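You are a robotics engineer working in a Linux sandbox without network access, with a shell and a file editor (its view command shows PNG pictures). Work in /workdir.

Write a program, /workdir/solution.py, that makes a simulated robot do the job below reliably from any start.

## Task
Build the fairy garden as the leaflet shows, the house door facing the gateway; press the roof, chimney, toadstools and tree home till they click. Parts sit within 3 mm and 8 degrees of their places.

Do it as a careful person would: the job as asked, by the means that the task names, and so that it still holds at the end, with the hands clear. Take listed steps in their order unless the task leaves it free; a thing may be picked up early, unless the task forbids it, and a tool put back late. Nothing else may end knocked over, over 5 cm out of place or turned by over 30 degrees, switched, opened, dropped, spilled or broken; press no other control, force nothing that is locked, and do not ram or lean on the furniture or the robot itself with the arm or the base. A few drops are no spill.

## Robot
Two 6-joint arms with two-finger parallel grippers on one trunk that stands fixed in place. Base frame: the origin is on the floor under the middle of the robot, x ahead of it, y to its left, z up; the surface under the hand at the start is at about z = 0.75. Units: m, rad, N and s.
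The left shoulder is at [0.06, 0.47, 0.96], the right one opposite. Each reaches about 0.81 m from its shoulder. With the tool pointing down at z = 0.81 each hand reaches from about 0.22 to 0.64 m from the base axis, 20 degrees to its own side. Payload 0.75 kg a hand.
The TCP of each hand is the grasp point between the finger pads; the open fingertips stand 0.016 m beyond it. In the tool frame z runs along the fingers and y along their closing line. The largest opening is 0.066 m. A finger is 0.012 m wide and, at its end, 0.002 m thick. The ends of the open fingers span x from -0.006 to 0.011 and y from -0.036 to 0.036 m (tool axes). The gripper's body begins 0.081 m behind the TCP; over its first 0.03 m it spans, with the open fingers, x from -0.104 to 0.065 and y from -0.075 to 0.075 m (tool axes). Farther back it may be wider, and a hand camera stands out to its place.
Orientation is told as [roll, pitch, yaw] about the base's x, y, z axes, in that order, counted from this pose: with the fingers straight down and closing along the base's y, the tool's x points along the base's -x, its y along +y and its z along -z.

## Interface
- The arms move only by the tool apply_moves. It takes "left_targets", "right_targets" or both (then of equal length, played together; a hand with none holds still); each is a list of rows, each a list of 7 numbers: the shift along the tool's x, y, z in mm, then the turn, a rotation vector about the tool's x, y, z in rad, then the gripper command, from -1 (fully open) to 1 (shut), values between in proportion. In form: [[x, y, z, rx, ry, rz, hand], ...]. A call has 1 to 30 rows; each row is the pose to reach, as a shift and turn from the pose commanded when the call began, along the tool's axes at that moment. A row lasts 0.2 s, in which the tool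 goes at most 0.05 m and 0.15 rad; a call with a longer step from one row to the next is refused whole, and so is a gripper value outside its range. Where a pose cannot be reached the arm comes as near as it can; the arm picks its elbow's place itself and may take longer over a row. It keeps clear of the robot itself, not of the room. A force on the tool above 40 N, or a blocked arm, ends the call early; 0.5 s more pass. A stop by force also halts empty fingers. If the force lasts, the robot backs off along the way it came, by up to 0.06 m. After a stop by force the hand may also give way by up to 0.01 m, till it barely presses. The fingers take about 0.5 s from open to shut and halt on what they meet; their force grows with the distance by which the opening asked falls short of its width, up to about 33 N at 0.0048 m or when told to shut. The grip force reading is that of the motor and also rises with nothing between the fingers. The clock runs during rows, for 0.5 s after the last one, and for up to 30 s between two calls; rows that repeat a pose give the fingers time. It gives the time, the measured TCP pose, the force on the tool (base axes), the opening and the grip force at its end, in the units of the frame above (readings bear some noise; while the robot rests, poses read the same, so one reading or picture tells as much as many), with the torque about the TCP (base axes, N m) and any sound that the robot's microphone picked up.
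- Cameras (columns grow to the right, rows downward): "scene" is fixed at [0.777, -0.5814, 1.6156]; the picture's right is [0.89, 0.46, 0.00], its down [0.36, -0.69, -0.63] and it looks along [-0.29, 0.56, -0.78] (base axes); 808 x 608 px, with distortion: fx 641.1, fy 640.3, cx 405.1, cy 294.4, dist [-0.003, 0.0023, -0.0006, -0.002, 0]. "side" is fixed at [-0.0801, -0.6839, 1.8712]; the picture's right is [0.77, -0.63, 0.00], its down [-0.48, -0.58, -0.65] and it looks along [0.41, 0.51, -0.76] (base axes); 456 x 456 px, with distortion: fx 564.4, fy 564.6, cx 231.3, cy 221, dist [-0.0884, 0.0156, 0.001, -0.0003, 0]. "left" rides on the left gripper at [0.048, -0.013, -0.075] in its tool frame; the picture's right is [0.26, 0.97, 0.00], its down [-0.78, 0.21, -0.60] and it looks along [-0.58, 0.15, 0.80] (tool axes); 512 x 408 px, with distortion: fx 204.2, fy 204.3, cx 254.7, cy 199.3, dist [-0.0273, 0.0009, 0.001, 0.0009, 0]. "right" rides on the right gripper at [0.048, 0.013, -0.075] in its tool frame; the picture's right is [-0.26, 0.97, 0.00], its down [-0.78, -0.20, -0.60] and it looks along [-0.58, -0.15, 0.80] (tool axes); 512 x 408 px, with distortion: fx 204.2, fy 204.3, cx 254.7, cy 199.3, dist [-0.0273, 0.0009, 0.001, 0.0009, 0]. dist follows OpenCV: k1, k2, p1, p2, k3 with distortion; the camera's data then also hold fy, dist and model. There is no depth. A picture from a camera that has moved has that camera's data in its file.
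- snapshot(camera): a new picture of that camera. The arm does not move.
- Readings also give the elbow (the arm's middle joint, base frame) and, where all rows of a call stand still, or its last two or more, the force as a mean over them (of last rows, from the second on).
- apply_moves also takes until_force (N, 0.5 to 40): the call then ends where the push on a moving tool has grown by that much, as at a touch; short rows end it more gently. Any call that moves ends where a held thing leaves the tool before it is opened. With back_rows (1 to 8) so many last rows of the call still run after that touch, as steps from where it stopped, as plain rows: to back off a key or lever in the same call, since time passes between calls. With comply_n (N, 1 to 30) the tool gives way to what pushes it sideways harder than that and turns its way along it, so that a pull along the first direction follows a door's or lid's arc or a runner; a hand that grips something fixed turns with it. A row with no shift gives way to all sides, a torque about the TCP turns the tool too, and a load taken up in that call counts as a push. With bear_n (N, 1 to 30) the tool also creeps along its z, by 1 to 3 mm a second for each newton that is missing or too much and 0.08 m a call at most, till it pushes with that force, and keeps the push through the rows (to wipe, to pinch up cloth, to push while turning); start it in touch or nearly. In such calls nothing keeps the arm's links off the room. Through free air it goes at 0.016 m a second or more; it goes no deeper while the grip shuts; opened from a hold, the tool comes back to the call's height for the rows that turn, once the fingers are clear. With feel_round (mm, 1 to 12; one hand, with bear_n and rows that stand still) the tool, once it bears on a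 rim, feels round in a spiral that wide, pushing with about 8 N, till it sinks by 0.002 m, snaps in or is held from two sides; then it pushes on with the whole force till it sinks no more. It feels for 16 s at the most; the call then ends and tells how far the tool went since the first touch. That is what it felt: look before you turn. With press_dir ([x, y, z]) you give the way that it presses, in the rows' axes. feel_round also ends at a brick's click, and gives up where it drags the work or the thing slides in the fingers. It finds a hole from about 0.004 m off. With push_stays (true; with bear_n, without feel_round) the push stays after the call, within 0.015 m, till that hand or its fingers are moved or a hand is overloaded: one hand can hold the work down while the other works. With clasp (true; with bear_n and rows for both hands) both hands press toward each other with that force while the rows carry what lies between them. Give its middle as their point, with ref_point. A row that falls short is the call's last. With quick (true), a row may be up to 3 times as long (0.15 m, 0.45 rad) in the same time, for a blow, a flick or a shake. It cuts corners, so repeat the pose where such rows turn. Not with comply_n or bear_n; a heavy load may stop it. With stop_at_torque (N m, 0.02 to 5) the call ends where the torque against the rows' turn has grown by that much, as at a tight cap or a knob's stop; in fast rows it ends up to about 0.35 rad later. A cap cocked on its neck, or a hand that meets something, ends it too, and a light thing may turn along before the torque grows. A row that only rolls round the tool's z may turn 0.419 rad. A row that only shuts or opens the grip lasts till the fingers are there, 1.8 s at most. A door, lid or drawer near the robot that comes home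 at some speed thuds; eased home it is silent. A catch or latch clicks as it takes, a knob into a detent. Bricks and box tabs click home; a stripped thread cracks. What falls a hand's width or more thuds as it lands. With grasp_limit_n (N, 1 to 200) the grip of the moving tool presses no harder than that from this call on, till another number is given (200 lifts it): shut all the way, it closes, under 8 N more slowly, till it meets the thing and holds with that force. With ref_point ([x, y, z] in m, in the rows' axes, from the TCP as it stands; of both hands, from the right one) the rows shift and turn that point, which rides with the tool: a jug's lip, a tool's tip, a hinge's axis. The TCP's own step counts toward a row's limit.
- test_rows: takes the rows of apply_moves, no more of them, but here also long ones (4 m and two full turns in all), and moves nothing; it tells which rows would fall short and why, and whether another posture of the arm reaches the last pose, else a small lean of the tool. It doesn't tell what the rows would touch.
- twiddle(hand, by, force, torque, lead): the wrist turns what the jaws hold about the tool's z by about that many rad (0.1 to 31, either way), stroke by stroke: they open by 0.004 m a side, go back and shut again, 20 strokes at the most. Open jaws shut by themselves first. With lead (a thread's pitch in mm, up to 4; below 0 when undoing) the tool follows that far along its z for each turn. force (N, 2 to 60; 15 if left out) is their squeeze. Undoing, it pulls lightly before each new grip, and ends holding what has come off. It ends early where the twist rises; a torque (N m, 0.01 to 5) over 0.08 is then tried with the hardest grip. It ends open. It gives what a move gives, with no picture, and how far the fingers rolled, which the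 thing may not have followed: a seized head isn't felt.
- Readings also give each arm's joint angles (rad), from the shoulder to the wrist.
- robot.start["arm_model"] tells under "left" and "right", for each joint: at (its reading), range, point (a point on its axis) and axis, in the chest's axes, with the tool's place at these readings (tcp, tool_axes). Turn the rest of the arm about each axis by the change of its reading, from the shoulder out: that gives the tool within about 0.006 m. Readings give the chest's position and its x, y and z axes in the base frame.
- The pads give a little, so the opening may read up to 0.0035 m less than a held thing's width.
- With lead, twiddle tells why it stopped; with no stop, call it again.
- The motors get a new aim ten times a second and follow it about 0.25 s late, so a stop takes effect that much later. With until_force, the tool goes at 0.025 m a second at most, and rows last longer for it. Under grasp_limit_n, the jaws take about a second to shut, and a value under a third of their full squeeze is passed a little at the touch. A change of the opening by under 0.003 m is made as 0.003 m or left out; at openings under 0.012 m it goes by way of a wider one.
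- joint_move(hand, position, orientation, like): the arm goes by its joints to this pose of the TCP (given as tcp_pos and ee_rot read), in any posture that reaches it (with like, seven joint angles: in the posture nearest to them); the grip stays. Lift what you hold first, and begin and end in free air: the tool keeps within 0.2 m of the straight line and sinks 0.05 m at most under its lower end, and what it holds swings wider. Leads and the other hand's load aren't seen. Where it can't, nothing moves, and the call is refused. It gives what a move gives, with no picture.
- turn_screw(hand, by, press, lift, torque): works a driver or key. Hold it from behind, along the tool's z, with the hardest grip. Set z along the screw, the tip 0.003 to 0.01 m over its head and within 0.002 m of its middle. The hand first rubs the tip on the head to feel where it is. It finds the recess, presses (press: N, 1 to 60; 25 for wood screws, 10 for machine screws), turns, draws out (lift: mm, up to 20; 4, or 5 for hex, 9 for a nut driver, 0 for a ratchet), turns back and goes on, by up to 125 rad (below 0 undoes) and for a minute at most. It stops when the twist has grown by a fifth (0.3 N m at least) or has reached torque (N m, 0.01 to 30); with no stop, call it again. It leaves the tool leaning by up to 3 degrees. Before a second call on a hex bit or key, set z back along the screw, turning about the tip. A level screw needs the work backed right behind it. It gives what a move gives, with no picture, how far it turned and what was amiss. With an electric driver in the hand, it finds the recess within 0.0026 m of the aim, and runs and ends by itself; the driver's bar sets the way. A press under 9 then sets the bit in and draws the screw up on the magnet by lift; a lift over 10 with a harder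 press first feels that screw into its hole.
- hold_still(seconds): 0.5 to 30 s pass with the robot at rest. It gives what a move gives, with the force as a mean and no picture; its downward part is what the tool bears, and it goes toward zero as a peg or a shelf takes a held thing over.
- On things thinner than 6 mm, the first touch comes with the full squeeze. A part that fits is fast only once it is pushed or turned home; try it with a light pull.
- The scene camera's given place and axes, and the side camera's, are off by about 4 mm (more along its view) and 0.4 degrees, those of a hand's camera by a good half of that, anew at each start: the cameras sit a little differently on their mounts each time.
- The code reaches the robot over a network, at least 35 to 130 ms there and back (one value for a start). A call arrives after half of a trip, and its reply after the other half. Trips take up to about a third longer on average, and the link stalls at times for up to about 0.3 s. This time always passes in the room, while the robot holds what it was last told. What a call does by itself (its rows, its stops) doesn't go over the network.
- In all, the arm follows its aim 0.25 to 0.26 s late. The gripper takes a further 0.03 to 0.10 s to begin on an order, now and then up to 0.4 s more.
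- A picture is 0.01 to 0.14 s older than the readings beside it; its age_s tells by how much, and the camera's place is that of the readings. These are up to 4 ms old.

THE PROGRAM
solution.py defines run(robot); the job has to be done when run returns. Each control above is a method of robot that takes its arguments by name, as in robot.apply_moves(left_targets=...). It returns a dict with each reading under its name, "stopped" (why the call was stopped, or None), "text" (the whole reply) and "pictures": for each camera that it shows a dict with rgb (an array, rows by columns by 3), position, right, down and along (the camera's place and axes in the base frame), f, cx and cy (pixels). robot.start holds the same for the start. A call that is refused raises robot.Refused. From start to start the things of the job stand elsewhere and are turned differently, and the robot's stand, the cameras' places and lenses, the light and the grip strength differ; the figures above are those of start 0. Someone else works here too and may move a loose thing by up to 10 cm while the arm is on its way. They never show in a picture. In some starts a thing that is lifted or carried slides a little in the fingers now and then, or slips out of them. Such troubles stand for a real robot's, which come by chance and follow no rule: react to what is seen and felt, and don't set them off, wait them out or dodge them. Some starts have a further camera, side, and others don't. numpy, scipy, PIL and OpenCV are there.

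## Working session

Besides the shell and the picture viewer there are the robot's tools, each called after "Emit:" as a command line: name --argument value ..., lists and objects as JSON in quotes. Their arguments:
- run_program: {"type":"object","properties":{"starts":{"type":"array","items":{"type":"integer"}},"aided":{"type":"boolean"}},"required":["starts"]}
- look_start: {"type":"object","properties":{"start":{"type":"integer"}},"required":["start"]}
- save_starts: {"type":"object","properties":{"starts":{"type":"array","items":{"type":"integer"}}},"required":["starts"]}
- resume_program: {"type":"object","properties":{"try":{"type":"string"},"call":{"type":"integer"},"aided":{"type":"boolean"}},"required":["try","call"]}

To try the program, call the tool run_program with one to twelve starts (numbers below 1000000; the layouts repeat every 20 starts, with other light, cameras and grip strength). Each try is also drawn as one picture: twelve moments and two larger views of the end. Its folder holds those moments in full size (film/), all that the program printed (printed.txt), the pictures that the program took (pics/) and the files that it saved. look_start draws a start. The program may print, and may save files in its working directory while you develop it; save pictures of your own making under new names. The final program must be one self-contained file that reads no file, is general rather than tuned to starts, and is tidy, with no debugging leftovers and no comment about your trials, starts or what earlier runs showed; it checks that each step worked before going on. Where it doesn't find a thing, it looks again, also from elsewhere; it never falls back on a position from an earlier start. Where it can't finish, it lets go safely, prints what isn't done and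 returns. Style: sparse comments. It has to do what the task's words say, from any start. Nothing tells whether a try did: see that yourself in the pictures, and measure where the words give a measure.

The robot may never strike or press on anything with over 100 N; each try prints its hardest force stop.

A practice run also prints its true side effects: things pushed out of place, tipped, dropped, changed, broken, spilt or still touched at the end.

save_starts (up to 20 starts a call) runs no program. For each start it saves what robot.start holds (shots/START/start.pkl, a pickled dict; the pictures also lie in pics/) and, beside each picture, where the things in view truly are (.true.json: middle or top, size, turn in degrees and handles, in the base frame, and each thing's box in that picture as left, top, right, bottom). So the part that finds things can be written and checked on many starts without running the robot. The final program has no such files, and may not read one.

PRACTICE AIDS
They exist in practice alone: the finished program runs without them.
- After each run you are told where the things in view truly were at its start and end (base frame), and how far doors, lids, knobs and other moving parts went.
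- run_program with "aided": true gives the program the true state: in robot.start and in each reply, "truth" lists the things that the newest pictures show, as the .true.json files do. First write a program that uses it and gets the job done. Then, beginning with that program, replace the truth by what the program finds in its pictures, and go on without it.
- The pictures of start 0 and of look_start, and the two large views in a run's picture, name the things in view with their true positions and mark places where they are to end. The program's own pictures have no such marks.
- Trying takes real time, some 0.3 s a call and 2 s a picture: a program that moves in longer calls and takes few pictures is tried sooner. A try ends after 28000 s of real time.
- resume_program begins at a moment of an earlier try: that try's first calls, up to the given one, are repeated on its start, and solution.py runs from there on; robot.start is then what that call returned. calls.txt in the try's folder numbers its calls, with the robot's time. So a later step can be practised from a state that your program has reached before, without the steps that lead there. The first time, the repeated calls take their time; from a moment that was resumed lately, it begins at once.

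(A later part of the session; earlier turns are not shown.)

```bash
cd /workdir; cat src/a_base.py src/e_arm.py
```

```text
"""Builds the fairy garden: finds the parts, pulls the saucer within reach and fits them in the leaflet's order."""
import re
from contextlib import suppress
from copy import copy
from functools import cached_property
from itertools import product

import cv2
import numpy as np
from scipy.optimize import least_squares
from scipy.spatial import ConvexHull, cKDTree
from scipy.spatial.transform import Rotation

MM = 0.001
TABLE = 0.75
HANDS = ("left", "right")
X, Y, Z = np.eye(3)


# ---------------------------------------------------------------- poses

def frame(rot=None, pos=(0, 0, 0)):
    rot, pos = np.eye(3) if rot is None else rot, np.asarray(pos, float)
    out = np.zeros(np.broadcast_shapes(rot.shape[:-2], pos.shape[:-1]) + (4, 4))
    out[..., :3, :3], out[..., :3, 3], out[..., 3, 3] = rot, pos, 1
    return out


def about(axis, angle):
    cross = np.cross(np.eye(3), axis)
    angle = np.asarray(angle, float)[..., None, None]
    return np.eye(3) + np.sin(angle) * cross + (1 - np.cos(angle)) * (cross @ cross)


def turn(vector):
    return Rotation.from_rotvec(vector).as_matrix()


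def rotvec(rot):
    return Rotation.from_matrix(rot).as_rotvec()


def inverse(pose):
    rot = np.swapaxes(pose[..., :3, :3], -1, -2)
    return frame(rot, -(rot @ pose[..., :3, 3:])[..., 0])


def place(pose, points):
    return points @ np.swapaxes(pose[..., :3, :3], -1, -2) + pose[..., None, :3, 3]


def shifted(pose, by):
    return frame(pose[..., :3, :3], pose[..., :3, 3] + by)


def twisted(pose, twist):
    return frame(turn(twist[3:]) @ pose[:3, :3], pose[:3, 3] + twist[:3])


def gap(pose, other):
    return np.r_[other[:3, 3] - pose[:3, 3], rotvec(other[:3, :3] @ pose[:3, :3].T)]


def norm(vectors):
    return np.linalg.norm(vectors, axis=-1)


def unit(vectors):
    return vectors / np.maximum(norm(vectors), 1e-12)[..., None]


def heading(vector):
    return np.arctan2(vector[..., 1], vector[..., 0])


def wrap(angle):
    return (angle + np.pi) % (2 * np.pi) - np.pi


def spread(shift, turning, pivot=(0, 0, 0), axes=np.eye(3)):
    """Columns: the twists of one standard deviation along and about the axes, turning about the pivot."""
    shifts, turns = axes * shift, axes * turning
    return np.block([[shifts, np.cross(pivot, turns.T).T], [np.zeros((3, 3)), turns]])


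# ---------------------------------------------------------------- kinematics

UPPER, FORE, PALM, BEND = 0.30585, 0.3, 0.19974, 0.19595
SHOULDER = {"left": np.array([0.06, 0.47, 0.96]), "right": np.array([0.06, -0.47, 0.96])}
DOWN = np.diag([-1.0, 1, -1])
FLANGE = about(Y, np.pi / 2)


def links(hand, q):
    """Points on the six joint axes, those axes, and the tool's pose."""
    waist = about(Z, q[..., 0])
    elbow = SHOULDER[hand] + (waist @ about(Y, q[..., 1] + BEND))[..., 2] * UPPER
    fore = waist @ about(Y, q[..., 1] + q[..., 2] - np.pi / 2)
    wrist = elbow + fore[..., 0] * FORE
    rolled = fore @ about(X, q[..., 3])
    tool = rolled @ about(Y, q[..., 4]) @ about(X, q[..., 5]) @ FLANGE
    points = np.stack([SHOULDER[hand] + 0 * elbow] * 2 + [elbow] + [wrist] * 3, -2)
    axes = np.stack([waist[..., 2], waist[..., 1], waist[..., 1], fore[..., 0], rolled[..., 1], tool[..., 2]], -2)
    return points, axes, frame(tool, wrist + tool[..., 2] * PALM)


def forward(hand, q):
    return links(hand, q)[2]


def jacobian(hand, q):
    points, axes, tool = links(hand, q)
    return np.hstack([np.cross(axes, tool[:3, 3] - points), axes]).T


def solve(hand, pose):
    """Joint angles with the elbow up and the wrist unflipped; NaN out of reach."""
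    wrist = pose[..., :3, 3] - pose[..., :3, 2] * PALM - SHOULDER[hand]
    reach, waist = norm(wrist), heading(wrist)
    slope = np.arccos(wrist[..., 2] / reach)
    with np.errstate(invalid="ignore"):
        upper = slope - np.arccos((UPPER ** 2 + reach ** 2 - FORE ** 2) / (2 * UPPER * reach))
        fore = slope + np.arccos((FORE ** 2 + reach ** 2 - UPPER ** 2) / (2 * FORE * reach))
    rest = about(Y, np.pi / 2 - fore) @ about(Z, -waist) @ pose[..., :3, :3] @ FLANGE.T
    return np.stack([waist, upper - BEND, fore - upper + BEND, np.arctan2(rest[..., 1, 0], -rest[..., 2, 0]),
                     np.arccos(np.clip(rest[..., 0, 0], -1, 1)), np.arctan2(rest[..., 0, 1], rest[..., 0, 2])], -1)


def pointing(position, azimuth, tilt=0.0, roll=0.0):
    return frame(about(Z, azimuth) @ about(Y, -np.asarray(tilt)) @ DOWN @ about(Z, roll), position)


def weight_load(hand, q):
    """Gravity's torque on each joint, in units of its effect on the hand alone."""
    points, axes, tool = links(hand, q)
    palm = 0.9 * tool[..., :3, 2] - 0.15 * tool[..., :3, 0]
    fore = palm + 3.5 * axes[..., 3, :]
    whole = fore + 5.5 * unit(points[..., 2, :] - points[..., 1, :])
    return np.sum(np.cross(np.stack([palm, whole, fore, palm, palm, palm], -2), -Z) * axes, -1)


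# ---------------------------------------------------------------- arms

SAG = np.array([0, 2.7, 3.3, 12, 3, 0]) / 1000
PLAY = np.array([4.5, 11.5, 8, 3, 3, 3]) / 1000
STEP = 3 * MM
STIFFNESS = np.array([72, 230, 235, 37, 68, 11])
# one standard deviation of the joints' zero, their give under gravity, and the camera's mounting
FLAWS = np.r_[0.03, 0.01, 0.01, 0.05, 0.03, 0.05, 1e-5, 0.001, 0.001, 0.004, 0.004, 0.003, [0.002] * 3, [0.004] * 3]


class Mishap(Exception):
    """A step didn't go as planned."""


class Slip(Mishap):
    """The robot has felt a thing leave its fingers."""


class Arm:
    """One arm: keeps track of the commanded pose, and makes up for the joints' zero, sag and friction."""

    def __init__(self, robot, hand):
        self.robot, self.hand = robot, hand
        self.flaws, self.bias, self.way, self.grip = np.zeros(len(FLAWS)), np.zeros(6), np.zeros(6), -1.0
        self.clicks = 0
        self.note(robot.start)
        self.command = forward(hand, self.q)
        self.mount = inverse(self.command) @ camera_pose(robot.start["pictures"][hand])

    def note(self, reply):
        hand, heard = self.hand, str(reply.get("heard"))
        self.clicks += heard.count("snap") + heard.count("click") - heard.count("pop")
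        q = np.delete(reply[hand + "_joint angles"], 2) * ((-1, 1, 1, -1, 1, -1) if hand == "left" else 1)
        rot = Rotation.from_euler("xyz", reply[hand + "_ee_rot"]).as_matrix()
        weight = np.array([3.5] * 3 + [0.6] * 3)
        slope = jacobian(hand, q) * weight[:, None]
        off = gap(forward(hand, q), frame(rot @ DOWN, reply[hand + "_tcp_pos"])) * weight
        self.q = q + np.linalg.solve(slope.T @ slope + np.eye(6), slope.T @ off)
        self.width, self.force = reply[hand + "_width"], np.array(reply[hand + "_wrist_force"])

    def error(self, q, flaws=None):
        flaws, bias = (self.flaws, self.bias) if flaws is None else (flaws, 0)
        return bias + flaws[:6] + flaws[6:12] * weight_load(self.hand, q)

    def camera(self, q, flaws=None):
        mount = twisted(self.mount, (self.flaws if flaws is None else flaws)[12:])
        return forward(self.hand, q + self.error(q, flaws)) @ mount

    def correct(self, change):
        """Takes note that, about here, the tool truly is at change @ pose."""
        slope = jacobian(self.hand, self.joints)
        self.bias = self.bias + np.linalg.solve(slope, gap(self.pose, change @ self.pose))

    @property
    def joints(self):
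        return self.q + self.error(self.q)

    @property
    def pose(self):
        return forward(self.hand, self.joints)

    def send(self, poses, **options):
        """Commands these poses, with more rows between those that lie too far apart."""
        if not np.all(np.isfinite(poses)):
            raise Mishap("out of reach")
        rows = []
        for before, pose in zip([self.command, *poses], poses):
            change = gap(before, pose)
            count = int(max(norm(change[:3]) / 0.048, norm(change[3:]) / 0.145)) + 1
            rows += [twisted(before, change * (k + 1) / count) for k in range(count)]
        for batch in (np.array(rows[k:k + 30]) for k in range(0, len(rows), 30)):
            steps = inverse(self.command) @ batch
            targets = np.column_stack([steps[:, :3, 3] / MM, rotvec(steps[:, :3, :3]), np.full(len(steps), self.grip)])
            try:
                reply = self.robot.apply_moves(**{self.hand + "_targets": targets.tolist()}, **options)
            except self.robot.Refused as refusal:
                raise Mishap(str(refusal)) from refusal
            self.note(reply)
            self.command = batch[-1]
            short = np.array(re.findall(r"short by ([\d.]+) m and ([\d.]+) rad", reply["text"]), float).reshape(-1, 2)
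            if reply["stopped"] or np.any(short > (0.008, 0.06)):
                self.way = np.zeros(6)
                self.command = self.order(self.q)
                reason = reply["stopped"] or "a move fell short"
                raise Slip(reason) if "left the tool" in reason else Mishap(reason)

    def order(self, q):
        return forward(self.hand, q - SAG * weight_load(self.hand, q) + PLAY * self.way)

    def follow(self, path, learn=0.6, ease=(0.5, 0.8, 0.94, 1), forces=np.zeros((1, 3))):
        """Moves through these true joint angles, leaning on with the forces, which are spread over the rows.

        In free air, learn tells how far the result corrects the command."""
        if not np.all(np.isfinite(path)):
            raise Mishap("out of reach")
        goals = np.vstack([self.q, path - self.error(path - self.error(path))])
        goals = np.vstack([goals[:-1], goals[-2] + np.outer(ease, goals[-1] - goals[-2])])
        give, poses = forces @ jacobian(self.hand, self.q)[:3] / STIFFNESS, []
        for k, (before, goal) in enumerate(zip(goals, goals[1:])):
            self.way = np.clip(self.way + (goal - before) / 0.0005, -1, 1)
            poses.append(self.order(goal + give[min(k, len(give) - 1)]))
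        self.send(poses)
        self.command = twisted(self.command, learn * gap(self.command, self.order(self.q)))

    def relax(self):
        """Stays put, and leans on things no harder than the joints' friction does."""
        self.send([twisted(self.command, gap(self.command, self.order(self.q)) / 2), self.order(self.q)])

    def between(self, start, end, speed=1.0):
        """Joint angles at an even pace from start to end."""
        if not np.all(np.isfinite(end)):
            raise Mishap("out of reach")
        ends = forward(self.hand, start + np.linspace(0, 1, 9)[:, None] * (end - start))
        steps = np.array([gap(a, b) for a, b in zip(ends, ends[1:])])
        count = int(8 * max(norm(steps[:, :3]).max() / 0.036, norm(steps[:, 3:]).max() / 0.115) / speed) + 1
        return start + np.arange(1, count + 1)[:, None] / count * (end - start)

    def line(self, start, end, step=0.025):
        change = gap(start, end)
        count = int(max(norm(change[:3]) / step, norm(change[3:]) / 0.1)) + 1
        return solve(self.hand, np.array([twisted(start, change * (k + 1) / count) for k in range(count)]))

    def go(self, pose, step=0.025, **options):
        self.follow(self.line(self.pose, pose, step), **options)

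    def swing(self, pose):
        self.follow(self.between(self.joints, solve(self.hand, pose)))

    def creep(self, held, goal, way, step, steer=0.7):
        """One short step along the way; the wrist, which has little friction, steers the held frame toward the goal."""
        pose = self.pose
        now, wrist = (pose @ held)[:3, 3], place(pose, -PALM * Z)[0]
        off, lever = goal[:3, 3] - now, now - wrist
        swing = steer * np.cross(lever, off - way * (off @ lever) / (way @ lever)) / (lever @ lever)
        change = np.linalg.solve(jacobian(self.hand, self.joints), np.r_[way * step + np.cross(swing, pose[:3, 3] - wrist), swing])
        orders = solve(self.hand, self.command) + change
        orders[0] = self.q[0] + change[0] + PLAY[0] * np.clip(change[0] / 0.001, -1, 1)
        self.send([forward(self.hand, orders)])

    def approach(self, held, goal, way=-Z):
        """Creeps along the way till the held frame is at the goal."""
        def left():
            return (goal - self.pose @ held)[:3, 3] @ way

        count = max(1, round(left() / STEP))
        for k in range(count):
            self.creep(held, goal, way, min(left() / (count - k), 1.4 * STEP), 0.5 if k else 0.8)

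    def press(self, forces, most):
        """Presses down harder and harder, till a click is heard or the hand has sunk by most."""
        start = self.pose[2, 3]
        for force in forces:
            if self.clicks > 0 or start - self.pose[2, 3] > most:
                break
            self.follow(self.joints[None], learn=0, ease=(1, 1, 1), forces=np.outer((0.85, 1), -force * Z))
            log("  press", force, (start - self.pose[2, 3]) / MM, self.force, self.clicks)  # dev

    def open(self, width):
        """Sets the opening that the next moves carry."""
        self.grip = float(np.clip(1 - 2 * width / OPEN, -1, 1))

    def fingers(self, width):
        """A light touch can pass for a slip; here the opening that results is the better witness."""
        self.open(width)
        with suppress(Slip):
            self.send([self.command])

    def close_in(self, width):
        """Narrows the fingers by small steps till they touch a thing this wide; a blow would wedge or fling it."""
        for opening in width + np.array([6, 2.5, -1]) * MM:
            if opening < self.width - 3 * MM:
                self.fingers(opening)

    def screens(self):
        pose = self.pose
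        return [(FINGER, pose @ frame(np.diag([1.0, side, 1]), side * self.width / 2 * Y)) for side in (1, -1)] + [(BODY, pose)]


def camera_spread(view, pose, shift, turning):
    """A thing's apparent motion when the camera is that far off."""
    return spread(shift, turning, view.pose[:3, 3] - pose[:3, 3])


def calibrate(arms, sightings, marks):
    """Fits both arms' flaws and the landmarks' poses to sightings (hand, readings, landmark, camera in its frame, weight)."""
    count = len(FLAWS)

    def unpack(x):
        moves = x[2 * count:].reshape(-1, 3) * (0.01, 0.01, 0.05)
        return x[:2 * count].reshape(2, count) * FLAWS, np.array(
            [twisted(pose, np.r_[dx, dy, 0, 0, 0, yaw]) for pose, (dx, dy, yaw) in zip(marks, moves)])

    groups = [[np.array(column) for column in zip(*(s[1:] for s in sightings if s[0] == hand))] for hand in HANDS]

    def misfit(x):
        flaws, poses = unpack(x)
        out = [x]
        for hand, flaw, group in zip(HANDS, flaws, groups):
            if group:
                q, mark, seen, weight = group
                off = seen @ inverse(arms[hand].camera(q, flaw)) @ poses[mark]
                out.append(np.einsum("nij,nj->ni", weight, np.c_[off[:, :3, 3], rotvec(off[:, :3, :3])]).ravel())
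        return np.concatenate(out)

    start = np.concatenate([arms[hand].flaws / FLAWS for hand in HANDS] + [np.zeros(3 * len(marks))])
    result = least_squares(misfit, start, loss="soft_l1", f_scale=3, max_nfev=8)
    flaws, poses = unpack(result.x)
    for hand, flaw in zip(HANDS, flaws):
        arms[hand].flaws = flaw
    return list(poses)


def sighting_weight(view, fit):
    """Turns a landmark's misfit, in its own frame, into standard deviations."""
    slack = camera_spread(view, fit.pose, 0.0002, 0.001)
    info = fit.info + np.diag([1e2] * 3 + [1.0] * 3)
    return np.linalg.cholesky(np.linalg.inv(np.linalg.inv(info) + slack @ slack.T)).T @ np.kron(np.eye(2), fit.pose[:3, :3])
```

```bash
cd /workdir; cat src/f_room.py src/h_job.py
```

```text
# ---------------------------------------------------------------- planning

ORIGIN, CELLS, MARGINS = np.array([0.0, -0.85]), (1000, 1600), np.array([1, 4, 9])
FURNITURE = [box((0, 0.187), (-0.85, 0.75), [TABLE + 0.085]), box((0, 1), (0.6, 0.75), [2]), box((0.88, 1), (-0.85, 0.75), [2])]
# joint, sign, where it begins to be awkward, where it gives out, the cost there
JOINT_LIMITS = np.array([(1, 1, 1.0, 1.21, 1.2), (2, -1, -1.0, -0.52, 1), (2, 1, 2.4, 2.75, 1), (3, 1, 1.2, 2.4, 1), (3, -1, 1.2, 2.4, 1),
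                         (4, -1, -0.75, -0.15, 1.8), (4, -1, -0.33, -0.15, 14), (4, 1, 1.95, 2.14, 1), (5, 1, 1.7, 2.9, 1),
                         (5, -1, 1.7, 2.9, 1)])
BLOCKED, BACK = 20.0, 0.04
PARKED = {hand: solve(hand, pointing([0.3, side * 0.36, 0.98], -side * 0.4, 0.1)) for hand, side in zip(HANDS, (1, -1))}


def strain(q):
    """How awkward a posture is, by the joints' limits and the wrist's nearness to the trunk; infinite where it can't be had."""
    joint, sign, soft, hard, worst = JOINT_LIMITS.T
    reach = UPPER * np.sin(q[..., 1:2] + BEND) + FORE * np.sin(q[..., 1:2] + q[..., 2:3])
    trunk = np.hypot(SHOULDER["left"][0] + reach * np.cos(q[..., :1]), SHOULDER["left"][1] - reach * np.sin(np.abs(q[..., :1])))
    share = np.concatenate([(q[..., joint.astype(int)] * sign - soft) / (hard - soft), (0.19 - trunk) / 0.055], -1)
    share = np.nan_to_num(share, nan=2)
    return np.sum(np.where(share < 1, np.r_[worst, 1] * np.maximum(share, 0) ** 2, np.inf), -1)


def bulk(hand, q, opening, load=np.zeros((0, 3)), every=1):
    """Points over the forearm, the gripper and its load."""
    points, _, tool = links(hand, q)
    spine = points[..., 2:3, :] + np.linspace(0, 1, 8)[:, None] * (points[..., 3:4, :] - points[..., 2:3, :])
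    return np.concatenate([place(tool, np.vstack([skin(opening)[::every], load])),
                           *(spine + 0.033 * way for way in (X, -X, Y, -Y, -Z))], -2)


class Room:
    """Height maps in mm of convex solids, widened by each of the margins."""

    def __init__(self, solids):
        maps = [np.zeros(CELLS, np.uint8) for _ in MARGINS]
        for solid in sorted([*solids, *FURNITURE], key=lambda points: points[:, 2].max()):
            hull = cv2.convexHull(np.round((solid[:, :2] - ORIGIN) / MM).astype(np.int32)[:, ::-1].copy())
            top = int(np.clip(round((solid[:, 2].max() - TABLE) / MM), 0, 255))
            for heights, margin in zip(maps, MARGINS):
                cv2.fillConvexPoly(heights, hull, top)
                cv2.polylines(heights, [hull], True, top, int(2 * margin))
        self.maps = cv2.merge(maps)

    def sunk(self, points):
        """How many mm the points lie under the surface, for each margin."""
        row, column = (np.clip((points[..., k] - ORIGIN[k]) / MM + 0.5, 0, CELLS[k] - 1).astype(int) for k in range(2))
        return self.maps[row, column] - ((points[..., 2:] - TABLE) / MM).astype(np.float32)

    def crowding(self, tools, openings):
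        care = np.clip(-SKIN[:, 2:] / 0.04, 0, 1) * MARGINS
        sunk = self.sunk(place(tools, skin(openings))) + care.astype(np.float32)
        tight, near, far = sunk.max(-2).T
        blocked = BLOCKED + tight + 0.2 * np.sum(sunk[..., 0] > 1, -1)
        return np.where(tight > 1, blocked, 0) + np.clip(near / 4, 0, 1) + 0.4 * np.clip(far / 4, 0, 1)


def opening_for(width):
    return np.minimum(width + 13 * MM, OPEN)


def backed(tools, by):
    return tools @ frame(pos=-by * Z)


def tool_costs(hand, tools, openings, room):
    """For each of the tool's poses, the cost of coming along the fingers and leaving upward, or the reverse."""
    costs = np.full(tools.shape[:-2], np.inf)
    upright = (np.abs(tools[..., 2, 1]) < 0.48) & (tools[..., 2, 2] < -0.4)
    tools, openings = tools[upright], np.broadcast_to(openings, costs.shape)[upright]
    cost = np.max([strain(solve(hand, spot)) for spot in (tools, backed(tools, BACK), shifted(tools, 0.025 * Z))], 0)
    cost += 0.8 * np.arccos(np.clip(-tools[:, 2, 2], -1, 1)) ** 2 + 4 * np.abs(tools[:, 2, 1])
    able = np.flatnonzero(cost < np.inf)
    for chunk in np.array_split(able, len(able) // 200 + 1) if len(able) else ():
        cost[chunk] += room.crowding(tools[chunk], openings[chunk])
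    costs[upright] = cost
    return costs


def grasp_costs(hand, kind, pose, room):
    grasps, widths, shallow = kind.grasps
    return tool_costs(hand, pose @ grasps, opening_for(widths), room) + shallow / 2


class Move:
    """A hand's grasp of a part; the tool comes to it off by the slant.

    The part then goes to its place, or to one of the spots, or to the meeting: its pose there and the other hand's move."""

    def __init__(self, cost, hand=None, grasp=None, width=0.0, opening=None, slant=np.eye(4)):
        self.cost, self.hand, self.grasp, self.width, self.slant = cost, hand, grasp, width, slant
        self.opening = opening or opening_for(width)
        self.spots = self.meeting = None


def plain_move(hand, kind, taking, leaving):
    """The best grasp, given the grasps' costs where the part is taken and where it is left."""
    total = taking + (leaving.min(0) if kind.even else leaving)
    turn_index, variant = np.unravel_index(total.argmin(), total.shape)
    grasps, widths, _ = kind.grasps
    return Move(total.min(), hand, grasps[turn_index, variant], widths[variant])


def wedged_move(hand, kind, pose, taking, room):
    """For a part that lies hard against something: searches round the plain grasps, with less opening."""
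    random, count = np.random.default_rng(0), 1500
    grasps, widths, _ = kind.grasps
    options = np.argwhere(taking <= min(np.sort(taking, None)[:400].max(), 1e6))
    if not len(options):
        return Move(np.inf)
    options, knobs = options[random.integers(len(options), size=count)], np.zeros((count, 7))
    for scatter in (0.8, 0.4, 0.25, 0.15):
        knobs = np.clip(knobs + scatter * random.normal(size=knobs.shape), -1, 1)
        plain, width = grasps[tuple(options.T)], widths[options[:, 1]]
        opening = np.minimum(width + (9 + 4 * knobs[:, 6]) * MM, OPEN)
        shift = np.c_[3.5 * MM * knobs[:, 0], ((opening - width) / 2 - 1.5 * MM) * knobs[:, 1], MM * (knobs[:, 2] - 1)]
        slant = frame(turn(0.14 * knobs[:, 3:6]), shift + 0.011 * Z) @ frame(pos=-0.011 * Z)
        costs = tool_costs(hand, pose @ plain @ slant, opening, room) + 0.3 * np.sum(knobs[:, :6] ** 2, 1) - 0.3 * knobs[:, 6]
        best = np.argsort(costs)[np.arange(count) % 20]
        options, knobs = options[best], knobs[best]
    return Move(costs[best[0]], hand, plain[best[0]], width[best[0]], opening[best[0]], slant[best[0]])


def apart(tools, widths, other_widths):
    """Whether grippers at these poses, told in another gripper's axes, keep clear of it while both open and shut."""
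    points = place(tools, skin(widths + 6 * MM))
    aside = np.abs(points[..., 1]) - other_widths[:, None] / 2
    folded = np.stack([points[..., 0], aside - np.clip(aside - MM, 0, 7 * MM), points[..., 2]], -1)
    return np.array([max(FINGER.depth(a).max() + 3 * MM, BODY.depth(b).max() + 10 * MM) < 0 for a, b in zip(folded, points)], bool)


def passing_move(hands, kind, taking, leaving, room):
    """For a part that has to be turned over: the first hand takes it, and the second takes it over in the air."""
    random, count = np.random.default_rng(0), 12000
    grasps, widths, _ = kind.grasps
    costs = np.array([taking, np.broadcast_to(leaving.min(0) if kind.even else leaving, leaving.shape)]).reshape(2, -1)
    grasps, widths = grasps.reshape(-1, 4, 4), np.tile(widths, len(grasps))
    pairs = np.array([random.choice(np.flatnonzero(each <= each.min() + 2), count) for each in costs])
    pairs = pairs[:, np.sum(grasps[pairs[0], :3, 2] * grasps[pairs[1], :3, 2], 1) < 0.05][:, :400]
    for a, b in ((0, 1), (1, 0)):
        pairs = pairs[:, apart(inverse(grasps[pairs[a]]) @ grasps[pairs[b]], widths[pairs[b]], widths[pairs[a]])]
    if not pairs.size:
        return Move(np.inf)
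    # the first tool's x, y, z, azimuth, tilt and roll
    middle, extent = np.array([0.45, 0, 0.97, 0, 0.9, 0]), np.array([0.15, 0.25, 0.09, 3.2, 0.9, 3.2])
    pairs, knobs = pairs[:, random.integers(pairs.shape[1], size=count)], random.uniform(-1, 1, (count, 6))
    for scatter in (0, 0.2, 0.1, 0.05):
        knobs = np.clip(knobs + scatter * random.normal(size=knobs.shape), -1, 1)
        values = middle + knobs * extent
        poses = pointing(values[:, :3], *values[:, 3:].T) @ inverse(grasps[pairs[0]])
        total = 0.3 * knobs[:, 2] + 3 * (room.sunk(values[:, None, :3] * (1, 1, 0) + level(polygon(0.04, 6), TABLE))[..., 2] > 0).mean(1)
        for hand, each, chosen in zip(hands, costs, pairs):
            tools = poses @ grasps[chosen]
            total += each[chosen] + np.maximum(strain(solve(hand, tools)), strain(solve(hand, backed(tools, 0.06))))
            total += np.clip(room.sunk(place(tools, skin(OPEN)[::25]))[..., 2].max(1) + 30, 0, None)
        best = np.argsort(total)[np.arange(count // 3) % 40]
        pairs, knobs = pairs[:, best], knobs[best]
    give, take = (Move(total.min(), hand, grasps[k], widths[k]) for hand, k in zip(hands, pairs[:, 0]))
    give.meeting = poses[best[0]], take
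    return give


def raking(shape, pose, room):
    """Where the fingertips get lowest behind a part, to draw it the way that is clearest: cost, hand, tool's pose, way."""
    random, count = np.random.default_rng(0), 8000
    corners, middle, ways = place(pose, shape.corners), place(pose, shape.middle)[0], level(polygon(1, 24), 0)
    swept = corners * (1, 1, 0) + (TABLE + 0.005) * Z + np.array([6, 12, 20, 30])[:, None, None, None] * MM * ways[:, None]
    outward = unit(middle - SHOULDER["left" if middle[1] > 0 else "right"])
    way = ways[np.argmin((room.sunk(swept) > 0).mean((0, 2, 3)) + 0.01 * ways @ outward)]
    tips = middle * (1, 1, 0) - np.outer(random.uniform(0, ((middle - corners) @ way).max() + 0.008, count), way)
    tips[:, 2] = random.uniform(TABLE + 0.004, corners[:, 2].max(), count)
    turned = pointing(tips, random.uniform(0, 2 * np.pi, count), random.uniform(-0.9, 0.9, count))
    tools = turned @ frame(about(X, random.uniform(-0.3, 0.3, count))) @ frame(pos=(-PAD, 0, -TIP))
    points = place(inverse(pose) @ tools, skin(0)[SKIN[:, 2] > -0.005])
    tools = tools[np.array([shape.depth(each).max() for each in points]) < 1.5 * MM]
    costs = np.array([tool_costs(hand, tools, 0, room) for hand in HANDS])
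    height = place(tools, skin(0))[..., 2].min(1) - corners[:, 2].max()
    hand, best = np.unravel_index(np.argmin(costs + 1500 * height), costs.shape)
    return costs[hand, best], HANDS[hand], tools[best], way


def raised(hand, q, by):
    """The tool that much higher, leaning outward as far as the reach demands."""
    _, axes, tool = links(hand, q)
    options = solve(hand, frame(about(axes[1], -np.arange(0, 0.7, 0.07)) @ tool[:3, :3], tool[:3, 3] + by * Z))
    able = options[strain(options) < max(1.5, strain(q) + 0.1)]
    return able[0] if len(able) else q - by / 0.5 * np.eye(6)[1]


def route(arm, goal, room, neighbour, load):
    """Joint angles that lead up, across and down to the goal, as low as keeps clear of the room and the other arm.

    The risk, which comes first, sums by how many mm the margins are infringed along the way."""
    hand, best = arm.hand, (np.inf, None, None)
    ends, outward = np.array([arm.joints, goal]), np.eye(6)[0] * (0.3 if hand == "left" else -0.3)
    lowest = bulk(hand, ends, arm.width, load)[..., 2].min(-1) - TABLE
    for detour, height in product(range(4), (0, 0.05, 0.075, 0.1, 0.13, 0.17, 0.22)):
        up, down = (raised(hand, q, height - low) if height > low + 0.005 else q for q, low in zip(ends, lowest))
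        stops = [ends[0], up, *([], [down + outward], [up + outward], [PARKED[hand]])[detour], down, goal]
        legs, risk = [], 0.0
        for k, (start, end) in enumerate(zip(stops, stops[1:])):
            if norm(end - start) > 1e-6:
                legs.append(arm.between(start, end))
                points = bulk(hand, np.linspace(start, end, 2 * len(legs[-1]) + 1)[1:], arm.width, load, 2)
                sunk = room.sunk(points).max(1)
                risk += np.clip(sunk[:, 2] + 15 if 0 < k < len(stops) - 2 else sunk[:, 0], 0, 20).sum()
                near = np.maximum(0.028 - neighbour.query(points[:, ::3], distance_upper_bound=0.028)[0].min(1), 0)
                risk += np.sum((near / 0.003) ** 2)
        path = np.vstack(legs or [goal])
        best = min(best, (risk + 0.3 * len(path), risk, path), key=lambda option: option[0])
        if risk == 0:
            break
    return best[1:]


# ---------------------------------------------------------------- both arms among the things

class Thing:
    """Its seat is its pose on its base: another thing, an arm, or None for the room."""

    def __init__(self, name, shape, kind=None, clicks=False):
        self.name, self.shape, self.kind, self.clicks = name, shape, kind, clicks
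        self.base = self.seat = self.gripped = self.last = None
        self.clicked = self.checked = self.askew = self.missed = False
        self.ends, self.pressed = 0.0, 0

    @property
    def pose(self):
        return self.base.pose @ self.seat if self.base else self.seat

    @property
    def root(self):
        return self.base.root if isinstance(self.base, Thing) else self

    @property
    def home(self):
        """A part that stays silent under two hard presses and is seen right down had clicked before."""
        return self.checked and (self.clicked or not self.clicks or self.pressed > 1)

    def doubt(self, shift, turning, axes=np.eye(3)):
        """Its twists if it may be so many mm and degrees off."""
        return spread(np.multiply(shift, MM), np.radians(turning), self.pose[:3, :3] @ self.shape.middle, axes)

    def settle(self, pose, base=None):
        self.base, self.seat = base, inverse(base.pose) @ pose if base else pose

    def lose(self):
        if self.root.seat is not None:
            self.last = self.middle
        self.settle(None)

    def reversed(self, pose):
        """The pose with a stalk's two ends swapped."""
        return pose @ frame(about(X, np.pi), 2 * self.shape.pieces[1].mean(0))

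    @property
    def middle(self):
        return place(self.pose, self.shape.middle)[0]

    @property
    def corners(self):
        return place(self.pose, self.shape.corners)


def sloping(elevation, azimuth=None):
    """Rates lines of sight by how far they are from this slope and bearing."""
    def dislike(rays):
        aside = 0 if azimuth is None else wrap(heading(rays) - azimuth)
        return 4 * (np.arcsin(-rays[:, 2]) - elevation) ** 2 + 2 * aside ** 2
    return dislike


def crosswise(bearing):
    """Prefers low lines of sight square to the bearing."""
    return lambda rays: sloping(0.55)(rays) + 4 * np.cos(heading(rays) - bearing) ** 2


class Hands:
    def __init__(self, robot):
        self.robot = robot
        self.arms = {hand: Arm(robot, hand) for hand in HANDS}
        self.things = []

    def other(self, arm):
        return self.arms[HANDS[arm.hand == "left"]]

    def nearest(self, spot):
        return self.arms[HANDS[int(spot[1] < 0)]]

    def known(self, *without):
        return [thing for thing in self.things if thing.root.seat is not None and thing not in without]

    def others(self, *without):
        return [(thing.shape, thing.pose) for thing in self.known(*without)]

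    def room(self, *without, reserved=()):
        return Room([*reserved, *(place(thing.pose, solid) for thing in self.known(*without)
                                  if not isinstance(thing.base, Arm) for solid in thing.shape.solids)])

    def held(self, arm):
        return [thing for thing in self.things if thing.base is arm]

    def load(self, arm):
        return np.vstack([np.zeros((0, 3))] + [place(thing.seat, thing.shape.corners[::2]) for thing in self.held(arm)])

    def neighbour(self, arm):
        other = self.other(arm)
        return cKDTree(bulk(other.hand, other.joints, other.width, self.load(other)))

    def travel(self, arm, goal, most=np.inf):
        """Goes to these joint angles, unless the way there is riskier than most."""
        if not np.all(np.isfinite(goal)):
            raise Mishap("out of reach")
        if norm(goal - arm.joints) > 0.06:
            risk, path = route(arm, goal, self.room(), self.neighbour(arm), self.load(arm))
            log("  risk", arm.hand, risk, len(path), risk > most) if risk > 1 else None  # dev
            if risk > most:
                return False
            arm.bias = np.zeros(6)
            arm.follow(path)
        return True

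    def park(self, arm):
        self.travel(arm, PARKED[arm.hand])

    def look(self, arm):
        picture = self.robot.snapshot(camera=arm.hand)["pictures"][arm.hand]
        readings = solve(arm.hand, camera_pose(picture) @ inverse(arm.mount))
        view = View(picture, arm.camera(readings), arm.screens()[:2] + self.other(arm).screens() + [PLATE])
        view.arm, view.readings = arm, readings
        looked(view)  # dev
        return view

    @staticmethod
    def renew(view):
        """Brings the camera's pose in line with what is now known of its arm."""
        view.move(view.arm.camera(view.readings), riding=2)

    def vantage(self, arm, points, distance, dislike, without=()):
        """Moves the hand's camera to where it sees the points well; dislike rates the lines of sight."""
        azimuth, tilt, lean, away = np.array(list(product(np.arange(24) * np.pi / 12, np.arange(-0.5, 1.1, 0.2),
                                                          (0.15, 0.3, 0.45, 0.7), distance * np.array([1, 1.2, 1.5, 2])))).T
        tools = pointing(np.zeros(3), azimuth, tilt)
        rays = np.einsum("nij,nj->ni", tools[:, :3, :3], np.c_[-np.sin(lean), 0 * lean, np.cos(lean)])
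        eyes = points.mean(0) - rays * away[:, None]
        q = solve(arm.hand, shifted(tools, eyes - tools[:, :3, :3] @ arm.mount[:3, 3]))
        cost = (strain(q) + 3 * np.log(away / distance) + dislike(rays) + 2 * np.abs(lean - 0.33)
                + 0.15 * np.nan_to_num(norm(q - arm.joints)))
        order = np.argsort(cost)[:min(600, np.isfinite(cost).sum())]
        cloud = bulk(arm.hand, q[order], OPEN, every=5)
        clear = ((self.room().sunk(cloud)[..., 2].max(1) < -20)
                 & np.isinf(self.neighbour(arm).query(cloud, distance_upper_bound=0.04)[0].min(1)))
        screens, order = self.others(*without) + self.other(arm).screens() + [PLATE], order[clear][:80]
        cost = cost[order] + [8 * screened(eyes[k], points, screens).mean() for k in order]
        for _ in range(4):
            if np.isfinite(cost).any():
                goal = q[order[cost.argmin()]]
                if not self.held(arm):
                    arm.open(OPEN)
                if self.travel(arm, goal, 30):
                    return True
                cost[norm(q[order] - goal) < 0.6] = np.inf
        return False

    def refit(self, thing, views, shift, turning, axes=np.eye(3), pose=None):
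        """Fits a thing that may be so many mm and degrees off."""
        pose = thing.pose if pose is None else pose
        basis = spread(np.multiply(shift, MM), np.radians(turning), pose[:3, :3] @ thing.shape.middle, axes)
        fit = seek(thing.shape, pose, basis, views, self.others(thing))
        fitted(thing, views, pose, fit)  # dev
        return fit
```

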